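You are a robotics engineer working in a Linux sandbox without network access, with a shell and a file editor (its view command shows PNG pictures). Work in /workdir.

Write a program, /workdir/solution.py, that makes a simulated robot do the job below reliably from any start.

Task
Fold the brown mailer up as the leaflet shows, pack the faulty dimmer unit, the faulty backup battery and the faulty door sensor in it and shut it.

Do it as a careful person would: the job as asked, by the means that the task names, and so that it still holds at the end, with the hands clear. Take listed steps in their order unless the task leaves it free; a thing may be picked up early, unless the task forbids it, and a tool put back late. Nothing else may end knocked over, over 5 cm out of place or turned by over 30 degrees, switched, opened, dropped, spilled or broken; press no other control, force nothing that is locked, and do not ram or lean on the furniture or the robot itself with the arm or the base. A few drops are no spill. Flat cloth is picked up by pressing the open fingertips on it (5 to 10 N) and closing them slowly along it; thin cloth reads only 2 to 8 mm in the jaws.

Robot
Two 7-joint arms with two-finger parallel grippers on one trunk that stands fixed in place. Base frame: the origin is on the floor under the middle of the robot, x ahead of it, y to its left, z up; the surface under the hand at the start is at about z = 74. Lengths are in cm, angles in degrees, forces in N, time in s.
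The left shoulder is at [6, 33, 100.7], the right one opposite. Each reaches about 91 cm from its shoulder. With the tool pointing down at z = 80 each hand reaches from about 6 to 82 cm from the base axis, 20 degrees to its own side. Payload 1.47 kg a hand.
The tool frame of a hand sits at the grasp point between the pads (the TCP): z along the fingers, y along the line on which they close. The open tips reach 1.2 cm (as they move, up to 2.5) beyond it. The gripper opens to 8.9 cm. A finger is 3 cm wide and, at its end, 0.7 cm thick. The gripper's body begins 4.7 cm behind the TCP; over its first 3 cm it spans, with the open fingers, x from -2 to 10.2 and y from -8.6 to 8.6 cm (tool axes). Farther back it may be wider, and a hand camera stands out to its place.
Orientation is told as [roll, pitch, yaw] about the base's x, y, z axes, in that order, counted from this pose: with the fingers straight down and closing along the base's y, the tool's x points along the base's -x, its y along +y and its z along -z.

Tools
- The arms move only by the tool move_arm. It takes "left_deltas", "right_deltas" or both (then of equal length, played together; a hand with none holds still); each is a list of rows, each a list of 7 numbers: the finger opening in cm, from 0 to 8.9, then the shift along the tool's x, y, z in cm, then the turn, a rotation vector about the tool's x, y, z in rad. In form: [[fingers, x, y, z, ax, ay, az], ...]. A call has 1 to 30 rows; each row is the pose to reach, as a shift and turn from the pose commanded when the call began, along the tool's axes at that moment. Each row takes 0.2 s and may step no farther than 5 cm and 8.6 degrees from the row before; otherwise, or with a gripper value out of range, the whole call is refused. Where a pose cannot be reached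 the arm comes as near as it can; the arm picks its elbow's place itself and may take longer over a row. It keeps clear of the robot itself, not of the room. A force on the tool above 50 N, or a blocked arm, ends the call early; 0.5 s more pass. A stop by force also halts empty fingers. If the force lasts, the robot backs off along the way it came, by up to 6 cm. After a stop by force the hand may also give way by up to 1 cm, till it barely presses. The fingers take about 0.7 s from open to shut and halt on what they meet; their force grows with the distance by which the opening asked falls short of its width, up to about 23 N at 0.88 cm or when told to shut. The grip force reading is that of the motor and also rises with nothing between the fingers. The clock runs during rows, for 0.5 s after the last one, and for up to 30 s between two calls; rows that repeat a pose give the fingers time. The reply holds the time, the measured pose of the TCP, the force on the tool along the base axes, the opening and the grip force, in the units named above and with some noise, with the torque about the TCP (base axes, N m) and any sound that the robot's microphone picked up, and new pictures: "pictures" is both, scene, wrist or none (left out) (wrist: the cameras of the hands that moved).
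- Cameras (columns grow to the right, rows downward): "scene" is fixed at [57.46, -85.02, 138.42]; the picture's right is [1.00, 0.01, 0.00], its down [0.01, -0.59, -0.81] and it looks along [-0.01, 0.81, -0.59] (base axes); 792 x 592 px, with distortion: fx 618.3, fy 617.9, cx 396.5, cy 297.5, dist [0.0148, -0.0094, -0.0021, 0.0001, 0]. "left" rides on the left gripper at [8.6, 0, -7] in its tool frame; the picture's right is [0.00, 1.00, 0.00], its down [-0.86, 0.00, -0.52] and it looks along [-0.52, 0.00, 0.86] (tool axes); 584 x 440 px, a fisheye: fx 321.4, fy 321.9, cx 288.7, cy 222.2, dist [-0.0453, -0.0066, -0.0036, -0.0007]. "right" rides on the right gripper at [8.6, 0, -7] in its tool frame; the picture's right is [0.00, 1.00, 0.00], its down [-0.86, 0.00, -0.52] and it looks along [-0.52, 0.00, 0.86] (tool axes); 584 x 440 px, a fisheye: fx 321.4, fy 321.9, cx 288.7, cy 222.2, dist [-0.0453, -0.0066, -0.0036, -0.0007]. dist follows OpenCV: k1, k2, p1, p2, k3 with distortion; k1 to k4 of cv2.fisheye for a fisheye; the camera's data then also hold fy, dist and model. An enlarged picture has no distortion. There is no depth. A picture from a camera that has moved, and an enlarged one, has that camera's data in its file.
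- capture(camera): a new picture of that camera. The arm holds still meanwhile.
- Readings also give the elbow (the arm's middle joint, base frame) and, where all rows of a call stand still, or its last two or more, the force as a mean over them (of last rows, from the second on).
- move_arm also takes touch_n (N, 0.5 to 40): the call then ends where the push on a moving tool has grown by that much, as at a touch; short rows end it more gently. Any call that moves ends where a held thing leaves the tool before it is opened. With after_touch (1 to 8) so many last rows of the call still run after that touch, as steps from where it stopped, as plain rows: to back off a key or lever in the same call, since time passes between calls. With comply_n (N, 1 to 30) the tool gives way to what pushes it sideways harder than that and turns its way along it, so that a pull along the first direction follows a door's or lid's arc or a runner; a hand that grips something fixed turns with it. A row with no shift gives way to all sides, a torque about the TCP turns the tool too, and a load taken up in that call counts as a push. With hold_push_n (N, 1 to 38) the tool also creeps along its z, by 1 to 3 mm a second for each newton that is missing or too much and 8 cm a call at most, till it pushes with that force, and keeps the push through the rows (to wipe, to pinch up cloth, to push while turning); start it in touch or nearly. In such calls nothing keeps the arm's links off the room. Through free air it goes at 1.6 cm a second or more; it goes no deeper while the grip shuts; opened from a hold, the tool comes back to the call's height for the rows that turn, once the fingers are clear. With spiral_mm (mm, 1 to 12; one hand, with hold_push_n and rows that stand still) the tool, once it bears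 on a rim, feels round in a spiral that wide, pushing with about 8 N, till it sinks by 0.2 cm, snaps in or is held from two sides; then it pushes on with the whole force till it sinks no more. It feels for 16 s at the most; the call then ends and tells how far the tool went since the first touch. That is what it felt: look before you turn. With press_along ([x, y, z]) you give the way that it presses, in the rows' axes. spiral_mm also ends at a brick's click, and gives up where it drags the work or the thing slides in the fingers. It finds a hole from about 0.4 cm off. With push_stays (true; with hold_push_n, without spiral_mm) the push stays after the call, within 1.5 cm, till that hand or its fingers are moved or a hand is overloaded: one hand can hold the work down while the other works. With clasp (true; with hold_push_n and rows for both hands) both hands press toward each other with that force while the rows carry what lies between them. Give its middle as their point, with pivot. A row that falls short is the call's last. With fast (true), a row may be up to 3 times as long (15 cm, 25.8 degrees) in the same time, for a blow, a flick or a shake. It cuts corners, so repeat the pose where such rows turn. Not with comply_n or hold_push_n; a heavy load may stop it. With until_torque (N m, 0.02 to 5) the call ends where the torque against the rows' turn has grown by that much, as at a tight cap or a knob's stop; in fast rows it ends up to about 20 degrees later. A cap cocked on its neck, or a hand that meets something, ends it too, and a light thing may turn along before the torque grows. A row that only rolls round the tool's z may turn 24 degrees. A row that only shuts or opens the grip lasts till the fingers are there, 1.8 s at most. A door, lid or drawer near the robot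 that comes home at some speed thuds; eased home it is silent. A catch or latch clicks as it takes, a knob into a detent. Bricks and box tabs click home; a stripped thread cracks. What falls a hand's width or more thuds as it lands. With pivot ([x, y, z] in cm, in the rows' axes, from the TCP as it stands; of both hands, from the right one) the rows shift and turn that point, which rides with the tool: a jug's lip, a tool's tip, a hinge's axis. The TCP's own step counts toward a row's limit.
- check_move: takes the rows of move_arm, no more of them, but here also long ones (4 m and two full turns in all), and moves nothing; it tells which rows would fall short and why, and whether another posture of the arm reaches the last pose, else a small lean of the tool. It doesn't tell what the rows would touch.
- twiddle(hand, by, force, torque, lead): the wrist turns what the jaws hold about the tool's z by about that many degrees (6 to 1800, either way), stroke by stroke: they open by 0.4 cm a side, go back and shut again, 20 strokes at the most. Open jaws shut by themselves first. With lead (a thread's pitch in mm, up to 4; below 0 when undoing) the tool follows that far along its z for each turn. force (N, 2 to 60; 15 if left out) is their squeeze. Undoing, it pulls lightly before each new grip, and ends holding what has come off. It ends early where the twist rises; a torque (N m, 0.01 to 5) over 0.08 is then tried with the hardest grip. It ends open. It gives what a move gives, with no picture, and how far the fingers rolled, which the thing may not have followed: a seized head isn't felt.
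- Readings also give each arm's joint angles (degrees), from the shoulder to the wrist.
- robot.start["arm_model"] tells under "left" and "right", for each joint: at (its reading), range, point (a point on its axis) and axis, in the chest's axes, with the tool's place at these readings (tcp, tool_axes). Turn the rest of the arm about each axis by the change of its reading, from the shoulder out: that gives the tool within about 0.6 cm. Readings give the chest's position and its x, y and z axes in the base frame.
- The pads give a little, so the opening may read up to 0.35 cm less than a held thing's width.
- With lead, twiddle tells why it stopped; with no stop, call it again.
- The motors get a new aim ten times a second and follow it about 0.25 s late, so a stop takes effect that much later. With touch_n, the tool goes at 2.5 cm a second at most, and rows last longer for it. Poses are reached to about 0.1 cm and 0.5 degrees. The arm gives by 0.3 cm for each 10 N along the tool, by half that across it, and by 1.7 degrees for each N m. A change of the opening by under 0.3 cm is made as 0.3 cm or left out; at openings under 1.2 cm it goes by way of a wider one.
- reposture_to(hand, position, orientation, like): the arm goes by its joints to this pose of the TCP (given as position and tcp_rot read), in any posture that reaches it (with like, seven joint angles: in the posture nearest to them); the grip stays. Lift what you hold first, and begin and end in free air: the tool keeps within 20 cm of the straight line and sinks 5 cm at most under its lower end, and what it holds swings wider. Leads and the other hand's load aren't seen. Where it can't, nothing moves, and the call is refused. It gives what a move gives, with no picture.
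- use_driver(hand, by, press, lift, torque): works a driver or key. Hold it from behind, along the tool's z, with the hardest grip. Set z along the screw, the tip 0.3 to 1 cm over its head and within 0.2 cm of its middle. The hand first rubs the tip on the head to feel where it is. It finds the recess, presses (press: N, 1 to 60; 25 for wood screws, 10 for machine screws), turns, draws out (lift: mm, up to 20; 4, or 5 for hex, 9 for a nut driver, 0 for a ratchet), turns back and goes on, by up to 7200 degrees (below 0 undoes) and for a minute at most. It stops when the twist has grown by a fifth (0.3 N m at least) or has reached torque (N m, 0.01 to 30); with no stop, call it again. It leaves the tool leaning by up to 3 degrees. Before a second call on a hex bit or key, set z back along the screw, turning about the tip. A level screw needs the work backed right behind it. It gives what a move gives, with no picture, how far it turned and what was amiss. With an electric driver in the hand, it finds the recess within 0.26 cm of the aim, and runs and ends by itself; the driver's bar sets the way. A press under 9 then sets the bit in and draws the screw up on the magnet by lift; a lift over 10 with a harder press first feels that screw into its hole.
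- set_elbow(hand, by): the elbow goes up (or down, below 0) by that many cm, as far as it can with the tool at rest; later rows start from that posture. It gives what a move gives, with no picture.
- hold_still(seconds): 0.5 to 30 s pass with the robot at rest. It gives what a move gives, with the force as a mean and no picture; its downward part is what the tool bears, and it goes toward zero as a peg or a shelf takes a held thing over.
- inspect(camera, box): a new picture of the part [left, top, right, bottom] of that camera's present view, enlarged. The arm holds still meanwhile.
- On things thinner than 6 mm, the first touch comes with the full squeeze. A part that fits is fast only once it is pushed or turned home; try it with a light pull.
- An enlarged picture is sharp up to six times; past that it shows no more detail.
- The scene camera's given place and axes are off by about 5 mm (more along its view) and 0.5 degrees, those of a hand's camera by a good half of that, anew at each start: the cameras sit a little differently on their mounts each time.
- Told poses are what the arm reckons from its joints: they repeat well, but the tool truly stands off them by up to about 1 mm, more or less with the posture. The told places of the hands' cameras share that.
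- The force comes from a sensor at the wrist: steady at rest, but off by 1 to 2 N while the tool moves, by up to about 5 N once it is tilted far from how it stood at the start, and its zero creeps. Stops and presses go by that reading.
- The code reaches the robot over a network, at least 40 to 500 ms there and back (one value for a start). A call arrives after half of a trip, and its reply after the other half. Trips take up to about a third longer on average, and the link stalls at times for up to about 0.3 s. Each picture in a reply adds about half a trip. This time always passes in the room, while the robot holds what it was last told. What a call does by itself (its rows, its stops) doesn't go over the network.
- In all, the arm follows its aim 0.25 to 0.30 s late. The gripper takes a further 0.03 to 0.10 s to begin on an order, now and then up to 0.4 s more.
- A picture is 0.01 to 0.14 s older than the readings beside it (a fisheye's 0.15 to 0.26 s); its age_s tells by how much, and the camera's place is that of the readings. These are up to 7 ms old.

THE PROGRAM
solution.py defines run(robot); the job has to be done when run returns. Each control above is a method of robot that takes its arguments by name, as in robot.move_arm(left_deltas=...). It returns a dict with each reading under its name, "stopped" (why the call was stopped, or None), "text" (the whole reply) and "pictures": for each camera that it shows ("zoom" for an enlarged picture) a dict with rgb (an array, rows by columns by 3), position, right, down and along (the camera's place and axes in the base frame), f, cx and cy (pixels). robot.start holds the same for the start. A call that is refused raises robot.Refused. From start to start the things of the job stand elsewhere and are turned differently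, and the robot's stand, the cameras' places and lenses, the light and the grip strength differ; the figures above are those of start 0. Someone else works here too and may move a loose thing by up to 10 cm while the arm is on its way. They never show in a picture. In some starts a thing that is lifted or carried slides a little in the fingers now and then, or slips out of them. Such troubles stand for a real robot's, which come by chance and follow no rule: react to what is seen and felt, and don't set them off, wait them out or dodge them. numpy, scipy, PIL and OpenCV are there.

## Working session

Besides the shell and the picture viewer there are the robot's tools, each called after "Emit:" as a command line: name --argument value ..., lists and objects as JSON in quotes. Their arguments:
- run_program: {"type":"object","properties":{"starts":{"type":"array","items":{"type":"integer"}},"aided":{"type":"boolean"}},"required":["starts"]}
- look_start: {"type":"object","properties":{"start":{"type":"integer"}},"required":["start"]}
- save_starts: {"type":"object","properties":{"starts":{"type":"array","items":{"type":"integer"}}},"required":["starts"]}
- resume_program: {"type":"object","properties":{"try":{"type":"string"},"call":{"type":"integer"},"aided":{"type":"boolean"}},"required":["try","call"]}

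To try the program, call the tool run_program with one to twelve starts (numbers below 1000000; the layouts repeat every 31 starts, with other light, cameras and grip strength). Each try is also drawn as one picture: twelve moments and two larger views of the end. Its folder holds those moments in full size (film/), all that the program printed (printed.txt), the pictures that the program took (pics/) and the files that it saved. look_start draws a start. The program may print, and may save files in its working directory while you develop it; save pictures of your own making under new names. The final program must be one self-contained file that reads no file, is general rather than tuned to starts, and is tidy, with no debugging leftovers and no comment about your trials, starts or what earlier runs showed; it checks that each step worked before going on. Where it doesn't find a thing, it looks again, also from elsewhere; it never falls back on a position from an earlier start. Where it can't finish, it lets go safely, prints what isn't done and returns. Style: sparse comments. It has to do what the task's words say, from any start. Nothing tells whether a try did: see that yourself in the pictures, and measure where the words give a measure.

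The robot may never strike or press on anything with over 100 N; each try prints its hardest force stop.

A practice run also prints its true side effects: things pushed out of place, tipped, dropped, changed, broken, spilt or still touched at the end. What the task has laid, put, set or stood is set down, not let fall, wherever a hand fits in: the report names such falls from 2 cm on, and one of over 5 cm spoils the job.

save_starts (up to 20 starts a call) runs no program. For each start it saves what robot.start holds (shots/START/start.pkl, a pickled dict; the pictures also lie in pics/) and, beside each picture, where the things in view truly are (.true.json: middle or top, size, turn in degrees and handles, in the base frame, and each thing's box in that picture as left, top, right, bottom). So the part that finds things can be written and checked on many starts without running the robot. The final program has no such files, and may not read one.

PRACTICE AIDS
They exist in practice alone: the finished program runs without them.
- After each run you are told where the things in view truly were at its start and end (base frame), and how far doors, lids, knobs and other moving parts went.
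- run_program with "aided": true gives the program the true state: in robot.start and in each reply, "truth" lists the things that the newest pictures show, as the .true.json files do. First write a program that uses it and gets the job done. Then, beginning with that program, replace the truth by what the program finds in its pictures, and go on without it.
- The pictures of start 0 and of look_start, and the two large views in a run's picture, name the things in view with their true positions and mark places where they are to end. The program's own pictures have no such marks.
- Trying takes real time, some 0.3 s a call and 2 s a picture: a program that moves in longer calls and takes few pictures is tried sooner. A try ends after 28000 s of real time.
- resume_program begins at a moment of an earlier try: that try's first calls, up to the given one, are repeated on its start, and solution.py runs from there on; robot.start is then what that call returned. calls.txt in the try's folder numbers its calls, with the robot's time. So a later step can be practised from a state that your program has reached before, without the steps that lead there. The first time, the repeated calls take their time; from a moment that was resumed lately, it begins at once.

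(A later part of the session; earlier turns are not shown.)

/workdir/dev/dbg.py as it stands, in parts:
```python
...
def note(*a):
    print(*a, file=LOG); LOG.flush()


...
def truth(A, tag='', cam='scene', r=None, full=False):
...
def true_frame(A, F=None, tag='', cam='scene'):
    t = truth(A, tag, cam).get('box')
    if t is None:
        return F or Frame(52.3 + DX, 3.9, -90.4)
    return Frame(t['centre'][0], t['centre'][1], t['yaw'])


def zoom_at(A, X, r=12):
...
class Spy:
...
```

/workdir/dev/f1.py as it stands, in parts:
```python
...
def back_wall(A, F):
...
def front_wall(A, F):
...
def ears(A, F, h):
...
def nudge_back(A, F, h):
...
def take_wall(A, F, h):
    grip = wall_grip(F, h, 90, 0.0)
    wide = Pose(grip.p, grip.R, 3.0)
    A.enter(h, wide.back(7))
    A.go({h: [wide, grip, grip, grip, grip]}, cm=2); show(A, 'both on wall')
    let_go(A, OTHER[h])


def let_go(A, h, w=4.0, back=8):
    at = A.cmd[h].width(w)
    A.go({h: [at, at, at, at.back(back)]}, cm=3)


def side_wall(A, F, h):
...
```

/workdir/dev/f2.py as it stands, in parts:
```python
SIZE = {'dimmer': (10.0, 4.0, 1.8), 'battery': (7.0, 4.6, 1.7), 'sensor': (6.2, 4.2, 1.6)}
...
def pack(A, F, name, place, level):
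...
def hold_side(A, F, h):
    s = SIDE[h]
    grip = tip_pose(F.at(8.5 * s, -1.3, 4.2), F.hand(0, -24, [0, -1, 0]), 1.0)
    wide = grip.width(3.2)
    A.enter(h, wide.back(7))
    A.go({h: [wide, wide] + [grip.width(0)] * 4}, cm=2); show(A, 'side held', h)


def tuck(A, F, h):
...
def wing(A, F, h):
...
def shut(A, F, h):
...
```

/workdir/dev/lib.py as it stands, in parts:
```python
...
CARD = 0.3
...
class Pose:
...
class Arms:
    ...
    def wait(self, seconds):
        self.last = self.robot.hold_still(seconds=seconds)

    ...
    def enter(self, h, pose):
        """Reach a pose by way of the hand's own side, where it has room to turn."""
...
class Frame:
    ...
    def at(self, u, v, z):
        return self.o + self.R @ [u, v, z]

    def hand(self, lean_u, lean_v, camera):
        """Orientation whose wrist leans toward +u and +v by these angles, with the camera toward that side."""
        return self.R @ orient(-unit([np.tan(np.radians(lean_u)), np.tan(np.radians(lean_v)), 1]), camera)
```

```bash
cd /workdir; cat dev/f1.py; cat dev/r1.py; cat dev/dbg.py; cat dev/build.sh dev/lg.sh
```

```text
def hold_flap(A, F, h):
    s = SIDE[h]
    pose = tip_pose(F.at(18.5 * s, 0, CARD), F.hand(25 * s, 0, [s, 0, 0]), 8.0, 1.5, 0)
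    A.enter(h, pose.up(8))
    A.press(h, pose, 30)
    show(A, 'flap held', h)


def back_wall(A, F):
    def push(angle, r, u, yaw, pitch):
        c, s = cs(angle)
        n = UP * c - F.V * s
        R = orient((-F.U * cs(yaw)[0] - F.V * cs(yaw)[1]) * cs(pitch)[0] - UP * cs(pitch)[1], UP)
        return touching(F.at(u, 5.41, 0.15) + (F.V * c + UP * s) * r - n * 0.15, R, n)
    R = F.hand(0, -30, [0, -1, 0])
    lever = tip_pose(F.at(0, -11.5, CARD), R, 8.0, 1.5, 0)
    under = lambda u: push(33, 11.5, u, 0, 7)
    A.enter('left', lever.up(10))
    A.enter('right', under(22).up(6))
    A.go({'left': lever.up(0.5), 'right': under(17)})
    A.go({'left': lever.up(-2.5)}, cm=0.4); truth(A, 'seesaw')
    A.go({'right': under(7.5)}, cm=2)
    A.go({'left': [lever.up(-2), lever.up(-1.5), lever.up(-1), lever.up(-0.5), lever, lever.up(5)]}, cm=2); truth(A, 'under')
    base = tip_pose(F.at(0, -1.5, CARD), R, 8.0, 1.5, 0)
    A.go({'left': [base.up(4), base.up(3), base.up(2)]})
    A.press('left', base, 16); show(A, 'held', 'left'); truth(A, 'held')
    way = [(40, 11.5, 7.5, 3, 5), (50, 11.5, 7.5, 6, 5), (60, 11.5, 7.5, 10, 5), (75, 11.5, 7.5, 13, 5), (90, 11.5, 7.5, 15, 5), (105, 11, 7, 18, 10),
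           (120, 10, 6.5, 20, 20), (132, 8.5, 5.5, 15, 35), (138, 7.2, 4.5, 10, 45), (141, 6.3, 4, 5, 50)]
    A.go({'right': [push(*k) for k in way[:6] + way[4::-1]]}, cm=1.8); truth(A, 'back')
    A.go({'left': [base.up(2), base.moved(-F.V * 6 + UP * 8), base.moved(-F.U * 22 - F.V * 6 + UP * 10)]}); truth(A, 'off')
    hold_flap(A, F, 'left')
    F = true_frame(A, F, 'flap held')
    flat = push(*way[-1]).up(-2.6)
    A.go({'right': [push(*k) for k in way[2:]] + [flat.up(k) for k in (2, 1.5, 1, 0.5, 0)]}, cm=1.5); show(A, 'fold'); truth(A, 'fold')
    for _ in range(3):
        short = A.measured('right').p[2] - flat.p[2]
        if short > 0.1 and A.force('right')[2] < 32:
            A.go({'right': [A.cmd['right'].up(-min(short, 0.5))] * 3})
    A.wait(8); show(A, 'fold', 'right'); truth(A, 'fold')
    A.go({'right': [push(*k) for k in way[:2:-1]] + [push(75, 11.5, 18, 5, 0)]}, cm=1.8)
    A.go({'left': A.cmd['left'].up(8)})
    return true_frame(A, F, 'rest', 'left')


def wall_grip(F, h, angle=90, w=0.0, over=3.8):
    """The front wall's edge, raised to that angle, lies on the front finger's pad."""
    s, lean = SIDE[h], min(28, 90 - angle)
    R = rot(F.U, lean) @ F.hand(20 * s, 0, [s, 0, 0])
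    edge = F.at(6.2 * s, -5.41 - 7.2 * cs(angle)[0], 0.15 + 7.2 * cs(angle)[1])
    inward = rot(F.U, lean) @ F.V
    return tip_pose(edge + inward * (w / 2 - 0.15 * min(w, 1)), R, w).back(-over)


def front_wall(A, F):
    base = tip_pose(F.at(4, -0.5, CARD), F.hand(30, 0, [1, 0, 0]), 0.0, 1.5, 0)
    A.enter('right', base.back(9).moved(-F.V * 2)); truth(A, 'in')
    A.go({'right': base.back(3)})
    A.press('right', base, 20); show(A, 'base held', 'right')
    F = true_frame(A, F, 'held')
    start = wall_grip(F, 'left', 0, 8.9, 2.4).moved(-F.V * 2.6)
    A.enter('left', start.up(9))
    way = [wall_grip(F, 'left', a, 8.9 - max(0, a - 30) / 12, 2.4 + max(0, a - 50) / 28) for a in range(0, 91, 6)]
    A.go({'left': [start, start.moved(F.V * 1.8)] + way}, cm=2); show(A, 'swept'); truth(A, 'swept')
    A.go({'left': [wall_grip(F, 'left', 90, w) for w in (3, 2, 1, 0, 0, 0)]}); show(A, 'pinched'); truth(A, 'pinched')
    A.go({'right': [base.up(1), base.back(10)]}); show(A, 'free', 'left'); truth(A, 'free')
    return F


def ears(A, F, h):
    s = SIDE[h]

    def finger(u, v, z, lean, toward, spin):
        heading = lambda deg: F.U * s * cs(deg)[0] - F.V * cs(deg)[1]
        return tip_pose(F.at(u * s, v, z), orient(-heading(toward) * cs(lean)[1] - UP * cs(lean)[0], heading(spin)))
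    back = [finger(*k) for k in (
        (11.0, 13.0, 2.6, 45, 0, 0), (11.0, 9.5, 2.6, 45, 0, 0), (12.2, 7.6, 2.6, 45, 0, 0), (12.5, 6.0, 2.6, 45, 15, 20),
        (12.3, 4.5, 2.6, 40, 30, 45), (11.7, 3.4, 2.6, 32, 45, 65), (10.7, 2.6, 2.6, 26, 60, 78), (9.5, 2.0, 2.6, 23, 70, 78),
        (8.2, 1.8, 2.4, 23, 75, 78), (6.9, 2.0, 2.2, 23, 78, 78), (5.8, 2.6, 2.2, 23, 78, 78))]
    front = [finger(*k, 15, 0, 0) for k in (
        (16.8, 0, 3.2), (16.8, -8.6, 3.2), (12.2, -8.6, 3.2), (12.4, -6.0, 3.2), (12.2, -4.3, 3.2), (11.6, -3.2, 3.2),
        (10.6, -2.5, 3.2), (9.4, -2.2, 3.4), (8.2, -2.1, 3.8), (6.9, -2.3, 4.3), (5.7, -2.9, 4.6))]
    A.enter(h, back[0].moved(F.U * s * 10 + UP * 3))
    for way in (back, front):
        A.go({h: way}, cm=3); A.wait(3); show(A, 'ear', h); truth(A, 'ear')
        A.go({h: way[:5:-1] + [way[6].moved(F.U * s * 3)]}); truth(A, 'ear rest')


def nudge_back(A, F, h):
    s = SIDE[h]
    at = lambda u, v: tip_pose(F.at(u * s, v, 13.0), F.hand(45 * s, 0, [s, 0, 0]))
    A.enter(h, at(21, 11.5))
    A.go({h: at(12, 11.5)}); truth(A, 'before')
    A.go({h: at(12, 7.55)}, cm=1.0); A.wait(2); show(A, 'nudge', h); truth(A, 'nudge', h)
    A.go({h: [at(12, 9), at(21, 9)]}); truth(A, 'after', h)


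def take_wall(A, F, h):
    grip = wall_grip(F, h, 90, 0.0)
    wide = Pose(grip.p, grip.R, 3.0)
    A.enter(h, wide.back(7))
    A.go({h: [wide, grip, grip, grip, grip]}, cm=2); show(A, 'both on wall')
    let_go(A, OTHER[h])


def let_go(A, h, w=4.0, back=8):
    at = A.cmd[h].width(w)
    A.go({h: [at, at, at, at.back(back)]}, cm=3)


def side_wall(A, F, h):
    s, other = SIDE[h], OTHER[h]

    def finger(a, z, lean, w, y):
        """The leading finger's point y from its pad (toward its back) goes to (a, z)."""
        R = F.hand(lean * s, 0, [0, -1, 0])
        inward = -np.sign(R[:, 1] @ F.U * s)
        return tip_pose(F.at(a * s, -1.6, z), R, w, 0, inward * (w / 2 + y))

    def lift(angle, rise=0.0):
        c, k = cs(angle)
        lean, w = 35 - 10 * angle / 90, np.clip((angle - 30) / 6, 0, 8.9)
        if angle < 60:
            return finger(8.83 + 15.2 * c, 15.2 * k + rise, lean, w, 1.3).back(-2.4)
        return finger(8.98 + 12.9 * c, 12.9 * k, lean, w, 0.7)

    def roll(angle):
        c, k = cs(angle)
        lean = min(30, (180 - angle) / 2)
        w = min(8.9, 2 * 5.3 * cs((180 - angle) / 2)[1] + 1.6)
        return finger(8.83 - 0.85 * angle / 180 - 5.3 * k, 7.45 + 0.3 * k + 5.3 * c, lean, w, 0.7 * (angle < 90))
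    level = A.cmd[other]
    tilted = lambda deg: level.turned(F.at(-8.83 * s, 0, 0), F.V, -s * deg)
    A.enter(h, lift(0, 3.2).moved(F.U * s * 2.5 + UP * 6))
    A.go({other: tilted(6), h: lift(0, 3.2).moved(F.U * s * 2.5)}, cm=2, deg=2)
    A.go({h: [lift(0, 3.2), lift(15), lift(20), lift(25), lift(30)], other: [tilted(k) for k in (6, 6, 4, 2, 0)]}, cm=1)
    A.go({h: [lift(a) for a in range(35, 91, 5)]}); truth(A, 'up', other)
    A.go({h: [roll(a) for a in range(10, 91, 10)]})
    A.go({h: [roll(a) for a in range(100, 151, 10)]})
    pinch = tip_pose(F.at(8.485 * s, -1.6, 1.8), F.hand(0, 0, [0, -1, 0]), 0.0)
    rocked = lambda deg, w=0: pinch.turned(F.at(8.485 * s, 0, 1.8), F.V, s * deg).width(w)
    A.go({h: [roll(155), roll(160)]}); truth(A, '160', other)
    A.go({h: [tip_pose(F.at(7.6 * s, -1.6, 1.8), pinch.R, 3.0), tip_pose(F.at(7.8 * s, -1.6, 1.8), pinch.R, 2.4)]})
    A.go({h: [pinch.moved(-F.U * s * 0.3)] * 4})
    A.go({h: [rocked(k) for k in (2, 4, 6, 8, 8)]})
    A.go({h: [rocked(k) for k in (6, 3, 0, 0)]})
    A.go({h: [rocked(k).up(-0.3) for k in (-2, -4, -6, -6)]}); show(A, 'inward'); truth(A, 'inward')
    A.go({h: [pinch.up(-0.3)] * 2})


def run(robot):
    A = Arms(Spy(robot))
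    F = true_frame(A)
    F = back_wall(A, F)
    F = front_wall(A, F)
    if SEEN.get('Fw', 0) < 70 and not isinstance(robot, globals().get('Dry', int)):
        return
    ears(A, F, 'right')
    take_wall(A, F, 'right')
    ears(A, F, 'left')
    nudge_back(A, F, 'left')
    truth(A, 'ears', full=True)
    side_wall(A, F, 'left')
    zoom_at(A, F.at(-7, 0, 4), 9)
    let_go(A, 'right'); truth(A, 'right off')
    side_wall(A, F, 'right')
    zoom_at(A, F.at(7, 0, 4), 9)
    let_go(A, 'right'); truth(A, 'right off')
    let_go(A, 'left')
    zoom_at(A, F.at(0, 0, 6), 15)
    truth(A, 'end', full=True)

import os
DX = float(os.environ.get('DX', 0))
JOINTS = bool(os.environ.get("J"))
LOG = open('log.txt', 'w')


def to_rpy(R):
    import warnings
    with warnings.catch_warnings():
        warnings.simplefilter('ignore')
        return Rot.from_matrix(R @ DOWN).as_euler('xyz', degrees=True)


def note(*a):
    print(*a, file=LOG); LOG.flush()


def show(A, tag='', hands=HANDS):
    r = A.last
    s = f"{tag} t={r['time_s']}"
    for h in ([hands] if isinstance(hands, str) else hands):
        m = A.measured(h)
        e = m.p - A.cmd[h].p
        ea = np.degrees(Rot.from_matrix(m.R @ A.cmd[h].R.T).magnitude())
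        s += f" | {h[0].upper()}" + (f" e{np.linalg.norm(e):.1f} {ea:.0f}d" if np.linalg.norm(e) > 0.25 or ea > 1.2 else '')
        s += (' F' + ','.join(f'{a:.0f}' for a in r[h + '_force']) if np.abs(r[h + '_force']).max() > 2.5 else '') + f" w{r[h+'_width']:.2f}"
        if JOINTS:
            s += ' q' + ','.join(f'{a:.0f}' for a in r[h + '_joint angles'])
    if r['stopped']:
        s += ' STOP ' + (str(r['stopped'])[10:20] if 'as much as was asked' in r['stopped'] else str(r['stopped'])[:150])
    note(f'[{getattr(A.robot, "n", 0)}]', s)


SHORT = {'left': 'L', 'right': 'R', 'front': 'F', 'back': 'B', 'wall': 'w', 'ear': 'e', 'outer': 'o', 'inner': 'i', 'top': 't', 'lid': 'lid', 'wing': 'W', 'tuck': 'tuck', 'flap': ''}
SEEN = {}


def truth(A, tag='', cam='scene', r=None, full=False):
    r = r or A.robot.capture(camera=cam)
    out, s = {}, ''
    for t in r.get('truth') or []:
        n = t['name']
        if n == 'brown mailer':
            s = f"box {t['centre']} {t['yaw']:.0f}" + (f" tilt {t['tilt']}" if t['tilt'] else '')
            out['box'] = t
        elif 'now' in t:
            out[''.join(SHORT[w] for w in n.split()[2:])] = t['now']
        elif 'centre' in t:
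            out[n] = t
    ch = {k: v for k, v in out.items() if isinstance(v, float) and (abs(v) > 1.4 if full else abs(v - SEEN.get(k, 0)) > 0.9)}
    SEEN.update(ch)
    if 'Bw' not in out:
        s += ' (Bw?)'
    note('   T', tag, s, ' '.join(f'{k}={v:.0f}' for k, v in sorted(ch.items())))
    return out


def true_frame(A, F=None, tag='', cam='scene'):
    t = truth(A, tag, cam).get('box')
    if t is None:
        return F or Frame(52.3 + DX, 3.9, -90.4)
    return Frame(t['centre'][0], t['centre'][1], t['yaw'])


def zoom_at(A, X, r=12):
    p = A.robot.start['pictures'].get('scene') or A.robot.capture(camera='scene')['pictures'].get('scene')
    d = np.array(X) - p['position']
    z = d @ p['along']
    u, v = p['cx'] + p['f'] * (d @ p['right']) / z, p['cy'] + p['f'] * (d @ p['down']) / z
    k = p['f'] * r / z
    return A.robot.inspect(camera='scene', box=[int(max(0, u - k * 1.33)), int(max(0, v - k)), int(min(792, u + k * 1.33)), int(min(592, v + k))])


class Spy:
    def __init__(self, robot):
        self.robot, self.start, self.Refused, self.n = robot, robot.start, robot.Refused, 0

    def __getattr__(self, k):
        def call(**kw):
            r = getattr(self.robot, k)(**kw)
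            self.n += 1
            if k not in ('capture', 'inspect'):
                for l in r['text'].split('\n'):
                    if l and not l.startswith(('left_', 'right_', 'time_s', 'chest', 'left joints', 'right joints', 'picture')) and 'as much as was asked' not in l:
                        note('     #', self.n, k, l[:110])
            return r
        return call
#!/bin/bash
cd /workdir/dev; cat "$@" > ../solution.py
#!/bin/bash
d=$(ls -d /workdir/runs/*/ | sort | tail -1); echo $d; cut -c1-${1:-200} $d/log.txt; tail -5 $d/printed.txt | cut -c1-300
```

```bash
cd /workdir; cat dev/f2.py; cat dev/r2.py; cat dev/model.py
```

```text
SIZE = {'dimmer': (10.0, 4.0, 1.8), 'battery': (7.0, 4.6, 1.7), 'sensor': (6.2, 4.2, 1.6)}


def grasp(centre, along, width, lean):
    """Fingers across a thing whose underside has its middle at centre; the wrist leans along the thing."""
    R = orient(-UP * cs(lean)[0] - along * cs(lean)[1], along)
    return tip_pose(centre + UP * (0.3 + 1.5 * abs(cs(lean)[1])), R, width)


def pack(A, F, name, place, level):
    h = 'left' if place[1] > F.o[1] else 'right'
    s, (length, width, thick) = SIDE[h], SIZE[name]
    along = np.array([*cs(place[2]), 0])
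    along *= np.sign(along @ [-0.1, s, 0])
    if name == 'dimmer':
        to, lean, tilt, v = -F.U * s * cs(38)[0] - F.V * cs(38)[1], 17, 7, 0.6
    else:
        to, lean, tilt, v = -F.V, 10, 0, 0.3
    take = grasp(np.array([*place[:2], TABLE]), along, width, lean)
    A.enter(h, take.width(width + 2.6).up(7))
    A.go({h: [take.width(width + 2.6).up(1), take.width(width + 2.6)]}, cm=3)
    A.go({h: [take.width(0)] * 4}); show(A, 'taken', h)
    front = np.cross(UP, to) * s
    put = grasp(F.at(0, v, level), to, width, lean).turned(F.at(0, v, level) + front * width / 2, np.cross(UP, front), tilt).width(0)
    over = put.up(8.4 - level).moved(-F.V * 1.2)
    beside = over.moved(F.U * s * 19)
    A.go({h: [take.width(0).up(1.5), beside.up(-6), beside, over, put.up(7.6 - level).moved(-F.V * 0.3), put.up(1)]}, carrying=True); show(A, 'over', h)
    A.go({h: [put.up(0.3), put.up(-0.3), put.up(-0.3)]}, cm=0.4, touch_n=4, carrying=True); show(A, 'set', h)
    free = A.cmd[h].width(width + 0.8)
    A.go({h: [free] * 3 + [free.up(4), over.width(free.w).up(1), beside.width(free.w).up(2)]})
    return level + thick


def hold_side(A, F, h):
    s = SIDE[h]
    grip = tip_pose(F.at(8.5 * s, -1.3, 4.2), F.hand(0, -24, [0, -1, 0]), 1.0)
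    wide = grip.width(3.2)
    A.enter(h, wide.back(7))
    A.go({h: [wide, wide] + [grip.width(0)] * 4}, cm=2); show(A, 'side held', h)


def tuck(A, F, h):
    s = SIDE[h]
    hinge = F.at(0, 5.41, 17.92)
    grip = tip_pose(hinge + F.U * s * 4.7 + UP * 3.6, orient(-F.U * s * cs(20)[0] - UP * cs(20)[1], -UP))
    at = lambda deg, w=0: grip.turned(hinge, F.U, deg).width(w)
    A.enter(h, at(0, 5).back(8))
    A.go({h: [at(0, 5)] + [at(0)] * 4}, cm=3); show(A, 'tuck held', h); truth(A, 'tuck held')
    A.go({h: [at(k) for k in range(8, 113, 8)]}); show(A, 'tuck'); truth(A, 'tuck')
    A.go({h: [at(k) for k in range(104, 55, -8)] + [at(56, 4)] * 3 + [at(56, 4).back(9)]}); truth(A, 'tuck rest')


def wing(A, F, h):
    s = SIDE[h]

    def roll(angle):
        c, k = cs(angle)
        w = max(4.5 * k + 0.3 + 0.6 * (angle < 115), 3.0 * (angle < 90))
        R = orient(-F.U * s, UP)
        corner = F.at((7.71 + 4.5 * c + 0.15 * k) * s, 5.41 - 4.5 * k + 0.15 * c + 1.2 * max(c, 0), 11.6)
        return tip_pose(corner + F.V * w / 2, R, w)
    start = roll(0).moved(F.V * 2)
    A.enter(h, start.back(8))
    A.go({h: [start] + [roll(a) for a in range(0, 91, 15)]}, cm=3); truth(A, 'wing 90')
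    A.go({h: [roll(a) for a in range(100, 161, 10)] + [roll(162)] * 2}); A.wait(4); show(A, 'wing'); truth(A, 'wing')
    A.go({h: [roll(a) for a in range(150, 79, -14)] + [roll(80).back(9)]}); truth(A, 'wing rest')


def shut(A, F, h):
    s = SIDE[h]
    flat = lambda v, z: F.V * v + UP * z

    def jaws(lid, bend, lean, slack=0.0):
        """One fingertip on the lid and the other on the tuck flap."""
        (c, k), (C, K) = cs(lid), cs(lid + bend)
        corner, down = F.at(0, 5.41, 7.45) + flat(-k, c) * 10.47, flat(cs(lean)[1], -cs(lean)[0])
        across = flat(cs(lean)[0], cs(lean)[1])
        on_tuck = corner + flat(-K, C) * 4.8 + flat(C, K) * 0.15
        outer = flat(c, k)
        w = max((0.15 + (corner - on_tuck) @ outer) / (across @ outer), (corner - on_tuck) @ across + 0.15) + slack
        return tip_pose(on_tuck + across * w / 2, orient(down, F.U * s), w)

    def press(lid, r, w):
        c, k = cs(lid)
        return tip_pose(F.at(0, 5.41, 7.45) + flat(-k, c) * r + flat(c, k) * 0.15 - F.V * w / 2, orient(-UP, F.U * s), w)
    start = jaws(0, 45, -12, 1.5)
    A.enter(h, start.up(4).moved(F.U * s * 3))
    A.go({h: [start.up(3), start] + [jaws(0, b, -12, 1.0) for b in range(55, 106, 10)] + [jaws(2, 113, -12, 0.3)]}, cm=3); show(A, 'vee', h); truth(A, 'vee')
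    A.go({h: [jaws(a, 115, a / 2 - 12) for a in range(6, 49, 6)]}); show(A, '48', h); truth(A, '48')
    A.go({h: [jaws(a, 115, a / 2 - 12) for a in (54, 57, 60)]}); show(A, '60', h); truth(A, '60')
    A.go({h: [press(61, 5.5, 7)] + [press(a, 5.5 + (a - 61) / 20, 8.9) for a in range(62, 93, 5)]}); show(A, 'down', h); truth(A, 'down')
    A.wait(8); show(A, 'down', h)
    A.go({h: [A.cmd[h].up(k) for k in (0.3, 0.6, 1, 2, 6)]}); truth(A, 'shut', full=True)


def run(robot):
    A = Arms(Spy(robot))
    A.cmd['left'].w = A.cmd['right'].w = 4
    F = true_frame(A)
    level = CARD
    for name, place in (('battery', (68.5 + DX, 33.3, 136)), ('sensor', (63.1 + DX, -23.9, -87)), ('dimmer', (61.1 + DX, 32.6, -84))):
        if name == 'battery':
            A.enter('right', Pose([50, -29, 98], F.hand(0, 0, [1, 0, 0]), 4))
        level = pack(A, F, name, place, level)
        F = true_frame(A, F)
    zoom_at(A, F.at(0, 0, 6), 12)
    hold_side(A, F, 'left')
    tuck(A, F, 'right')
    wing(A, F, 'right')
    hold_side(A, F, 'right')
    let_go(A, 'left', 3.2)
    wing(A, F, 'left')
    let_go(A, 'right', 3.2)
    A.enter('right', Pose([50, -29, 98], F.hand(0, 0, [1, 0, 0]), 4))
    F = true_frame(A, F)
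    zoom_at(A, F.at(0, 0, 11), 15)
    shut(A, F, 'left')
    A.enter('left', Pose([50, 29, 98], F.hand(0, 0, [-1, 0, 0]), 4))
    A.wait(5)
    zoom_at(A, F.at(0, 0, 6), 12)
    truth(A, 'end', full=True)


def mirrored(half):
    return half + [(-u, v) for u, v in half[::-1]]


def sided(s, points):
    return [(u * s, v) for u, v in points[::s]]


# name: (parent, a point on the hinge, the hinge's axis, outline on the flat blank)
PANELS = {
    'base': (None, (0, 0), (1, 0), mirrored([(8.83, -5.41), (8.83, 5.41)])),
    'front': ('base', (0, -5.41), (-1, 0), mirrored([(1.0, -12.6), (8.5, -12.6), (8.5, -5.41)])),
    'back': ('base', (0, 5.41), (1, 0), mirrored([(8.5, 5.41), (8.5, 12.71)])),
    'lid': ('back', (0, 12.71), (1, 0), mirrored([(7.71, 12.71), (7.71, 23.18)])),
    'tuck': ('lid', (0, 23.18), (1, 0), mirrored([(7.3, 23.18), (7.3, 27.8), (7.05, 28.8), (6.3, 29.55), (5.3, 29.8)])),
}
for hand, s in SIDE.items():
    for name, parent, hinge, outline in (
            ('front ear', 'front', 8.5, [(8.5, -12.45), (11.0, -12.35), (13.4, -11.0), (13.4, -5.95), (13.05, -5.6), (8.5, -5.6)]),
            ('back ear', 'back', 8.5, [(8.5, 5.6), (13.05, 5.6), (13.4, 5.95), (13.4, 11.0), (11.0, 12.35), (8.5, 12.45)]),
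            ('wing', 'lid', 7.71, [(7.71, 13.0), (8.7, 13.1), (9.8, 13.45), (10.8, 14.05), (11.9, 14.9), (13.0, 16.0), (14.05, 17.35),
                                   (14.05, 20.2), (7.71, 22.45)]),
            ('outer', 'base', 8.83, [(8.83, -5.5), (16.12, -5.5), (16.12, 5.5), (8.83, 5.5)]),
            ('top', hand + ' outer', 16.12, [(16.12, -5.1), (16.81, -5.1), (16.81, 5.1), (16.12, 5.1)]),
            ('inner', hand + ' top', 16.81, [(16.81, -5.1), (24.05, -4.85), (24.05, 4.85), (16.81, 5.1)])):
        PANELS[f'{hand} {name}'] = (parent, (hinge * s, 0), (0, -s), sided(s, outline))


def placed(angles):
    """For each panel the turn and shift that take it from the flat blank to where these creases hold it."""
    out = {None: (np.eye(3), np.zeros(3))}
    for name, (parent, hinge, axis, _) in PANELS.items():
        (R, t), Q = out[parent], rot([*axis, 0], angles.get(name, 0))
        h = np.array([*hinge, CARD / 2])
        out[name] = R @ Q, R @ (h - Q @ h) + t
    return out
```

```bash
cd /workdir
cat > dev/r6.py <<'EOF'


def fold(A):
    F = true_frame(A)
    F = back_wall(A, F)
    F = front_wall(A, F)
    ears(A, F, 'right')
    take_wall(A, F, 'right')
    ears(A, F, 'left')
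    nudge_back(A, F, 'left')
    truth(A, 'ears', full=True)
    side_wall(A, F, 'left')
    let_go(A, 'right'); truth(A, 'right off')
    side_wall(A, F, 'right')
    let_go(A, 'right'); truth(A, 'right off')
    let_go(A, 'left')
    note('FOLDED', A.robot.n)
    truth(A, 'end', full=True)


def items(A):
    t = truth(A, 'items')
    out = {}
    for k, v in t.items():
        for name in SIZE:
            if name in k and isinstance(v, dict):
                out[name] = (v['centre'][0], v['centre'][1], v['yaw'])
    note(out)
    return out


def finish(A):
    F = true_frame(A)
    level = CARD
    places = dict(battery=(68.5, 33.3, 136), sensor=(63.1, -23.9, -87), dimmer=(61.1, 32.6, -84))
    A.enter('right', Pose([40, -29, 98], F.hand(0, 0, [1, 0, 0]), 4))
    places.update(items(A))
    for name in ('battery', 'sensor', 'dimmer'):
        level = pack(A, F, name, places[name], level)
        F = true_frame(A, F)
    zoom_at(A, F.at(0, 0, 6), 12)
    note('PACKED', A.robot.n)
    hold_side(A, F, 'left')
    tuck(A, F, 'right')
    wing(A, F, 'right')
    hold_side(A, F, 'right')
    let_go(A, 'left', 3.2)
    wing(A, F, 'left')
    let_go(A, 'right', 3.2)
    A.enter('right', Pose([50, -29, 98], F.hand(0, 0, [1, 0, 0]), 4))
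    F = true_frame(A, F)
    zoom_at(A, F.at(0, 0, 11), 15)
    note('WINGS', A.robot.n)
    shut(A, F, 'left')
    A.enter('left', Pose([50, 29, 98], F.hand(0, 0, [-1, 0, 0]), 4))
    A.wait(5)
    zoom_at(A, F.at(0, 0, 6), 12)
    truth(A, 'end', full=True)


def run(robot):
    A = Arms(Spy(robot))
    fold(A)
    finish(A)
EOF
dev/build.sh lib.py dbg.py f1.py f2.py r6.py; cat dev/dry.sh; cat dev/geo.py; cat dev/g.sh
```

```text
#!/bin/bash
mkdir -p /tmp/dry; cd /tmp/dry; cat /workdir/solution.py /workdir/dev/chk.py > d.py; python3 d.py $1 && grep -B1 '!!' log.txt | cut -c1-120
import numpy as np
from scipy.spatial import ConvexHull


def _hull(P, s=0.35):
    P = np.array(P, float); H = ConvexHull(P); out = []
    for tri in H.simplices:
        a, b, c = P[tri]
        n = int(max(np.linalg.norm(a - b), np.linalg.norm(a - c), np.linalg.norm(b - c)) / s) + 1
        i, j = np.mgrid[:n + 1, :n + 1].reshape(2, -1); m = i + j <= n
        out.append(a + np.outer(i[m] / n, b - a) + np.outer(j[m] / n, c - a))
    X = np.vstack(out)
    _, k = np.unique(np.round(X / (s * 0.6)), axis=0, return_index=True)
    return np.vstack([X[k], P])


_HC = {}


def hand_cloud(w):
    w = round(w * 5) / 5
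    if w not in _HC:
        t, h = tip_length(w), w / 2
        parts = {}
        for s, nm in ((-1, 'A'), (1, 'B')):
            f = _hull([(x, s * (h + y), t - d) for x in (-1.5, 1.5) for y in (0, 0.68) for d in (0, 4.1)] +
                      [(x, s * (h + y), t - d) for x in (-0.8, 0.8) for y, d in ((1.3, 0.9), (3.3, 6.0), (2.7, 6.8), (0.5, 4.8))])
            parts['tip' + nm] = f[f[:, 2] > t - 2.0]
            parts['fin' + nm] = f[f[:, 2] <= t - 2.0]
            e = 5.1 + 3.7 * (w / 8.9) ** 0.8
            parts['link' + nm] = _hull([(x, s * y, z) for x in (-1.2, 1.2) for y, z in ((h + 3.3, t - 6), (h + 0.6, t - 4.6), (e, -5.6 - 1.4 * w / 8.9), (e - 0.3, -7.5), (2, -7.6), (3.5, -9))], 0.5)
        parts['body'] = _hull([(x * a, y * b, z) for a in (-1, 1) for b in (-1, 1) for x, y, z in ((2.0, 4.6, -4.7), (2.0, 5.3, -5.6), (2.6, 5.3, -8), (3.75, 4.5, -12), (3.75, 3.75, -15.3))], 0.5)
        parts['black'] = _hull([(x, y, z) for x in (-5.7, -3) for y in (-2, 2) for z in (-8.3, -11.9)], 0.5)
        parts['cam'] = np.vstack([_hull([(x, y, z) for y in (-1.7, 1.7) for x, z in ((7.3, -7.7), (10.0, -6.1), (11.4, -8.4), (8.7, -10))], 0.5),
                                  _hull([(x, y, z) for y in (-0.7, 0.7) for x, z in ((9, -9), (9.5, -10), (3, -13), (3.5, -14.2))], 0.6)])
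        a = np.linspace(0, 2 * np.pi, 30)
        parts['wrist'] = np.array([[4.6 * np.cos(k), 4.6 * np.sin(k), z] for k in a for z in np.arange(-28, -15, 1.0)])
        _HC[w] = parts
    return _HC[w]


def _poly_dist(P, poly):
    poly = np.array(poly, float); a = poly; b = np.roll(poly, -1, 0); e = b - a
    d = P[:, None, :] - a[None]
    t = np.clip((d * e).sum(-1) / (e * e).sum(-1), 0, 1)
    dist = np.linalg.norm(d - t[..., None] * e, axis=-1).min(1)
    cr = e[None, :, 0] * d[..., 1] - e[None, :, 1] * d[..., 0]
    inside = (cr >= 0).all(1) | (cr <= 0).all(1)
    return np.where(inside, 0, dist)


def gaps(F, pose, angles, limit=0.8, skip=()):
    pl, out = placed(angles), []
    for part, P in hand_cloud(pose.w).items():
        X = (P @ pose.R.T + pose.p - F.o) @ F.R
        if X[:, 2].min() < limit - 0.3:
            out.append((round(float(X[:, 2].min()), 1), part, 'table'))
        for name in PANELS:
            R, t = pl[name]
            L = (X - t) @ R
            near = np.abs(L[:, 2] - 0.15) < limit + 0.2
            if near.any():
                L = L[near]
                d = np.hypot(_poly_dist(L[:, :2], PANELS[name][3]), L[:, 2] - 0.15) - 0.15
                if d.min() < limit:
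                    out.append((round(float(d.min()), 1), part, name))
    return [g for g in sorted(out) if (g[1][:3], g[2]) not in skip]


def report(tag, F, pose, angles, **kw):
    print(tag, '; '.join(f'{p}/{n} {d}' for d, p, n in gaps(F, pose, angles, **kw)))


def picture(F, poses, angles, views=((0, 0), (90, 0), (0, 90), (35, 30)), k=13, size=390, centre=(0, 0, 9)):
    ims = []
    for az, el in views:
        look = rot(UP, az) @ np.array([0, cs(el)[0], -cs(el)[1]]); right = rot(UP, az) @ np.array([1., 0, 0]); up = np.cross(right, look)
        im = np.full((size, size, 3), 255, np.uint8)
        pr = lambda X: np.stack([size / 2 + k * (X - centre) @ right, size / 2 - k * (X - centre) @ up], -1).round().astype(np.int32)
        for pose, col in zip(poses, ((200, 120, 120), (120, 180, 120), (120, 120, 220))):
            for part, P in hand_cloud(pose.w).items():
                q = pr((P @ pose.R.T + pose.p - F.o) @ F.R)
                q = q[(q >= 0).all(1) & (q < size).all(1)]
                im[q[:, 1], q[:, 0]] = (0, 0, 0) if part[:3] in ('tip', 'fin') else col
        pl = placed(angles)
        for name in PANELS:
            R, t = pl[name]
            X = np.c_[np.array(PANELS[name][3]), np.full(len(PANELS[name][3]), 0.15)] @ R.T + t
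            cv2.polylines(im, [pr(X)], True, (0, 90, 200), 1)
        ims.append(im)
    return np.hstack(ims)


def touch_to(F, pose, angles, panel, n, parts=('tip', 'fin')):
    """slide along n until the fingers touch the panel"""
    R, t = placed(angles)[panel]
    P = np.vstack([v for k, v in hand_cloud(pose.w).items() if k[:3] in parts])
    L = ((P @ pose.R.T + pose.p - F.o) @ F.R - t) @ R
    m = _poly_dist(L[:, :2], PANELS[panel][3]) < 0.05
    nl = (n @ F.R) @ R
    d = (-(L[m, 2] - 0.15) * np.sign(nl[2]) - 0.15) / abs(nl[2])
    k = d.argmin()
    return pose.moved(n * d[k]), L[m][k]


class Rec:
    """stands in for Arms and records the poses"""
    def __init__(self, **cmd):
        self.cmd, self.log = dict(cmd), []
    def go(self, paths, **k):
        for h, p in paths.items():
            for q in [p] if isinstance(p, Pose) else p:
                self.log.append((h, q)); self.cmd[h] = q
        return {'text': 'click', 'stopped': None}
    def enter(self, h, q): self.go({h: q})
    def press(self, h, q, n): self.go({h: q})
    def measured(self, h): return self.cmd[h]
    def force(self, h): return np.array([0, 0, 40.])
    def __getattr__(self, k): return lambda *a, **kw: None


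show = truth = lambda *a, **k: None
true_frame = lambda A, F=None, *a: F
#!/bin/bash
# run a geometry script (stdin) with the dev files loaded
mkdir -p /tmp/geo; cd /tmp/geo; (cd /workdir/dev; cat lib.py model.py dbg.py ${FILES:-f1.py} geo.py; cat) > g.py; python3 g.py
```

Emit:
run_program --starts '[261]' --aided true

```text
start 261: the program ran to its end; ended at 478 s after 243 calls; force stops 0; side effects: returns box on the floor; picture: runs/032_start261/film.png
truly, at the start (base frame, cm): brown mailer middle [52.3, 3.9, 74.1], turned -90.0 degrees; faulty dimmer unit middle [59.7, 32.6, 74.9], turned -98.0 degrees; brown mailer inside top [52.7, 3.9, 74.3], turned -90.0 degrees; faulty backup battery middle [68.5, 33.3, 74.8], turned 136.0 degrees; faulty door sensor middle [63.1, -23.9, 74.8], turned -87.0 degrees; brown mailer left inner wall middle [52.4, 24.3, 74.1], turned to 0.0 degrees (shut 90.0, open 0.0); brown mailer left wall top middle [52.4, 20.4, 74.1], turned to 0.0 degrees (shut 90.0, open 0.0); brown mailer right front ear middle [43.3, -6.9, 74.1], turned to -0.0 degrees (shut 90.0, open 0.0); brown mailer right inner wall middle [52.2, -16.5, 74.1], turned to 0.0 degrees (shut 90.0, open 0.0); brown mailer right wall top middle [52.2, -12.6, 74.1], turned to 0.0 degrees (shut 90.0, open 0.0); brown mailer left outer wall middle [52.4, 16.4, 74.1], turned to -0.0 degrees (shut 90.0, open 0.0); brown mailer left back ear middle [61.3, 14.7, 74.1], turned to 0.0 degrees (shut 90.0, open 0.0); brown mailer right outer wall middle [52.2, -8.6, 74.1], turned to -0.0 degrees (shut 90.0, open 0.0); brown mailer left lid wing middle [70.3, 14.2, 74.1], turned to 0.0 degrees (shut 90.0, open 0.0); brown mailer left front ear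 middle [43.5, 14.8, 74.1], turned to -0.0 degrees (shut 90.0, open 0.0); brown mailer front wall middle [43.3, 3.9, 74.1], turned to -0.0 degrees (shut 90.0, open 0.0)
truly, at the end (base frame, cm): brown mailer middle [48.3, 2.7, 0.2], turned -97.0 degrees; faulty dimmer unit middle [57.8, 31.7, 74.9], turned -100.0 degrees; brown mailer inside top [48.7, 2.7, 0.3], turned -97.0 degrees; faulty backup battery middle [48.6, 2.5, 74.8], turned -7.0 degrees; faulty door sensor middle [61.1, -26.4, 74.8], turned -88.0 degrees
truly, parts that move: brown mailer left inner wall turns from 90 (shut) to 0 (open) degrees: 0 at the start, 0 to 0.5 on the way, 0.2 at the end; brown mailer left wall top turns from 90 (shut) to 0 (open) degrees: 0 at the start, -0.6 to 0 on the way, -0.2 at the end; brown mailer right front ear turns from 90 (shut) to 0 (open) degrees: -0 at the start, -0 to -0 on the way, 0 at the end; brown mailer right inner wall turns from 90 (shut) to 0 (open) degrees: 0 at the start, 0 to 0 on the way, 0 at the end; brown mailer right wall top turns from 90 (shut) to 0 (open) degrees: 0 at the start, 0 to 0 on the way, -0 at the end; brown mailer left outer wall turns from 90 (shut) to 0 (open) degrees: -0 at the start, -0.3 to 0.6 on the way, 0.3 at the end; brown mailer left back ear turns from 90 (shut) to 0 (open) degrees: 0 at the start, -1.4 to 0 on the way, -1.3 at the end; brown mailer right outer wall turns from 90 (shut) to 0 (open) degrees: -0 at the start, -0.7 to -0 on the way, -0.7 at the end
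```

```bash
cd /workdir; dev/lg.sh 170
```

```text
/workdir/runs/032_start261/
   T  box [52.3, 3.9, 74.1] -90 (Bw?) 
   T seesaw box [51.1, 3.9, 77.2] -90 tilt 26 Bw=-1 Fw=-4
   T under box [51.5, 3.9, 76.4] -91 tilt 16 Fw=-2 LFe=2 RlidW=2
[19] held t=33.4 | L e1.0 1d F1,2,14 w8.29
   T held box [51.8, 3.9, 74.1] -90 Bw=30 Fw=1 RlidW=11 lid=5
   T back box [51.6, 4.0, 74.1] -91 Bw=41 RlidW=2 lid=1
     # 23 move_arm stopped in row 3 (left hand): the held thing left the tool; the commanded pose is now the measured one
   T off box [51.4, 4.2, 74.2] -91 
     # 31 move_arm stopped in row 2 (left hand): the held thing left the tool; the commanded pose is now the measured one
     # 32 move_arm stopped in row 2 (left hand): the held thing left the tool; the commanded pose is now the measured one
     # 33 move_arm stopped in row 2 (left hand): the held thing left the tool; the commanded pose is now the measured one
[33] flap held t=56.6 | L F-2,1,5 w8.09 STOP stopped in row 2 (left hand): the held thing left the tool; the commanded pose is now the measured one
   T flap held box [51.3, 4.5, 74.2] -91 Bw=39
[35] fold t=62.2 | L F-1,-0,4 w8.09 | R w0.00
   T fold box [43.3, 5.4, 74.1] -116 tilt 1 Bw=78 LBe=-1 lid=4
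[38] fold t=72.1 | R w0.00
   T fold box [43.3, 5.4, 74.1] -116 tilt 1 
   T rest box [43.1, 5.4, 74.1] -116 Bw=38 lid=1
   T in box [43.1, 5.4, 74.1] -116 
     # 52 move_arm heard: thud
[52] base held t=97.4 | R w0.00
   T held box [48.3, 2.7, 0.2] -97 (Bw?) 
[57] swept t=108.2 | L w3.92 | R w0.00
   T swept box [48.3, 2.7, 0.2] -97 (Bw?) 
[59] pinched t=110.2 | L w0.00 | R w0.00
   T pinched box [48.3, 2.7, 0.2] -97 (Bw?) 
[61] free t=111.8 | L w0.00
   T free box [48.3, 2.7, 0.2] -97 (Bw?) 
[67] ear t=127.0 | R w0.00
   T ear box [48.3, 2.7, 0.2] -97 (Bw?) 
   T ear rest box [48.3, 2.7, 0.2] -97 (Bw?) 
[72] ear t=137.8 | R w0.00
   T ear box [48.3, 2.7, 0.2] -97 (Bw?) 
   T ear rest box [48.3, 2.7, 0.2] -97 (Bw?) 
[79] both on wall t=151.0 | L w0.00 | R w0.00
[85] ear t=170.7 | L w0.00
   T ear box [48.3, 2.7, 0.2] -97 (Bw?) 
   T ear rest box [48.3, 2.7, 0.2] -97 (Bw?) 
[90] ear t=181.8 | L w0.00
   T ear box [48.3, 2.7, 0.2] -97 (Bw?) 
   T ear rest box [48.3, 2.7, 0.2] -97 (Bw?) 
   T before box [48.3, 2.7, 0.2] -97 (Bw?) 
[100] nudge t=194.9 | L w0.00
   T nudge box [48.3, 2.7, 0.2] -97 (Bw?) 
   T after box [48.3, 2.7, 0.2] -97 (Bw?) 
   T ears box [48.3, 2.7, 0.2] -97 (Bw?) 
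   T up box [48.3, 2.7, 0.2] -97 (Bw?) 
   T 160 box [48.3, 2.7, 0.2] -97 (Bw?) 
[120] inward t=224.3 | L w0.00 | R w0.00
   T inward box [48.3, 2.7, 0.2] -97 (Bw?) 
   T right off box [48.3, 2.7, 0.2] -97 (Bw?) 
   T up box [48.3, 2.7, 0.2] -97 (Bw?) 
   T 160 box [48.3, 2.7, 0.2] -97 (Bw?) 
[140] inward t=257.4 | L w0.00 | R w0.00
   T inward box [48.3, 2.7, 0.2] -97 (Bw?) 
   T right off box [48.3, 2.7, 0.2] -97 (Bw?) 
FOLDED 145
   T end box [48.3, 2.7, 0.2] -97 (Bw?) 
   T  box [48.3, 2.7, 0.2] -97 (Bw?) 
   T items box [48.3, 2.7, 0.2] -97 (Bw?) 
{'dimmer': (59.7, 32.6, -98.0), 'battery': (68.5, 33.3, 136.0), 'sensor': (63.1, -23.9, -87.0)}
[156] taken t=284.7 | L w4.61
[157] over t=291.3 | L w4.61
[158] set t=292.9 | L w4.61
   T  box [48.3, 2.7, 0.2] -97 (Bw?) 
[165] taken t=311.1 | R e0.5 0d F0,0,6 w1.88
[166] over t=315.9 | R w0.00
[167] set t=317.6 | R w0.00
   T  box [48.3, 2.7, 0.2] -97 (Bw?) 
[174] taken t=335.0 | L e0.4 1d F1,0,6 w2.29
[175] over t=338.6 | L w0.00
[176] set t=340.2 | L w0.00
   T  box [48.3, 2.7, 0.2] -97 (Bw?) 
PACKED 179
[183] side held t=354.0 | L w0.00
[187] tuck held t=365.2 | R w0.00
   T tuck held box [48.3, 2.7, 0.2] -97 (Bw?) 
[189] tuck t=368.8 | L w0.00 | R w0.00
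   T tuck box [48.3, 2.7, 0.2] -97 (Bw?) 
   T tuck rest box [48.3, 2.7, 0.2] -97 (Bw?) 
   T wing 90 box [48.3, 2.7, 0.2] -97 (Bw?) 
[199] wing t=389.7 | L w0.00 | R w1.57
   T wing box [48.3, 2.7, 0.2] -97 (Bw?) 
   T wing rest box [48.3, 2.7, 0.2] -97 (Bw?) 
[206] side held t=403.7 | R w0.00
   T wing 90 box [48.3, 2.7, 0.2] -97 (Bw?) 
[214] wing t=424.9 | L w1.83 | R w0.00
   T wing box [48.3, 2.7, 0.2] -97 (Bw?) 
   T wing rest box [48.3, 2.7, 0.2] -97 (Bw?) 
   T  box [48.3, 2.7, 0.2] -97 (Bw?) 
WINGS 223
[227] vee t=451.3 | L w5.08
   T vee box [48.3, 2.7, 0.2] -97 (Bw?) 
[229] 48 t=453.7 | L w5.68
   T 48 box [48.3, 2.7, 0.2] -97 (Bw?) 
[231] 60 t=455.0 | L w5.97
   T 60 box [48.3, 2.7, 0.2] -97 (Bw?) 
[233] down t=457.7 | L w8.87
   T down box [48.3, 2.7, 0.2] -97 (Bw?) 
[235] down t=466.4 | L w8.87
   T shut box [48.3, 2.7, 0.2] -97 (Bw?) 
   T end box [48.3, 2.7, 0.2] -97 (Bw?) 
```

```bash
cd /workdir; sed -n 25,36p runs/032_start261/calls.txt | cut -c1-260; grep -h -A1 'left the tool' runs/02[0-9]*/log.txt | grep -v '^--' | cut -c1-90 | head -50
```

```text
25 41.8 s capture
26 43.3 s move_arm
27 47.9 s reposture_to
28 49.5 s move_arm
29 51.6 s move_arm
30 52.6 s move_arm
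31 54.0 s move_arm
32 55.3 s move_arm
33 56.6 s move_arm
34 56.7 s capture
35 62.2 s move_arm
36 62.2 s capture
     # 21 move_arm stopped in row 3 (left hand): the held thing left the tool; the command
[29] flap held t=51.7 | L e0.8 1d F-4,0,17 w8.41
     # 42 move_arm stopped in row 2 (left hand): the held thing left the tool; the command
   T rest box [50.7, 4.9, 74.1] -93 (Bw?) LBe=-39 RBe=-39
     # 22 move_arm stopped in row 3 (left hand): the held thing left the tool; the command
[29] flap held t=52.4 | L e0.6 1d F-5,0,16 w8.35
     # 40 move_arm stopped in row 2 (left hand): the held thing left the tool; the command
   T rest box [48.4, 4.6, 74.1] -99 Bw=79 LBe=-1 RBe=-1
     # 24 move_arm stopped in row 3 (left hand): the held thing left the tool; the command
   T off box [51.6, 4.0, 74.2] -91 
     # 53 move_arm stopped in row 2 (left hand): the held thing left the tool; the command
   T rest box [51.4, 4.0, 74.1] -92 (Bw?) LBe=-42 RBe=-42
     # 23 move_arm stopped in row 3 (left hand): the held thing left the tool; the command
   T off box [51.7, 4.1, 74.2] -91 
     # 43 move_arm stopped in row 2 (left hand): the held thing left the tool; the command
   T rest box [51.4, 4.4, 74.2] -92 (Bw?) LBe=-41 RBe=-41
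     # 23 move_arm stopped in row 3 (left hand): the held thing left the tool; the command
   T off box [51.7, 4.1, 74.2] -91 
     # 43 move_arm stopped in row 2 (left hand): the held thing left the tool; the command
   T rest box [51.4, 4.4, 74.2] -92 (Bw?) LBe=-42 RBe=-42
```

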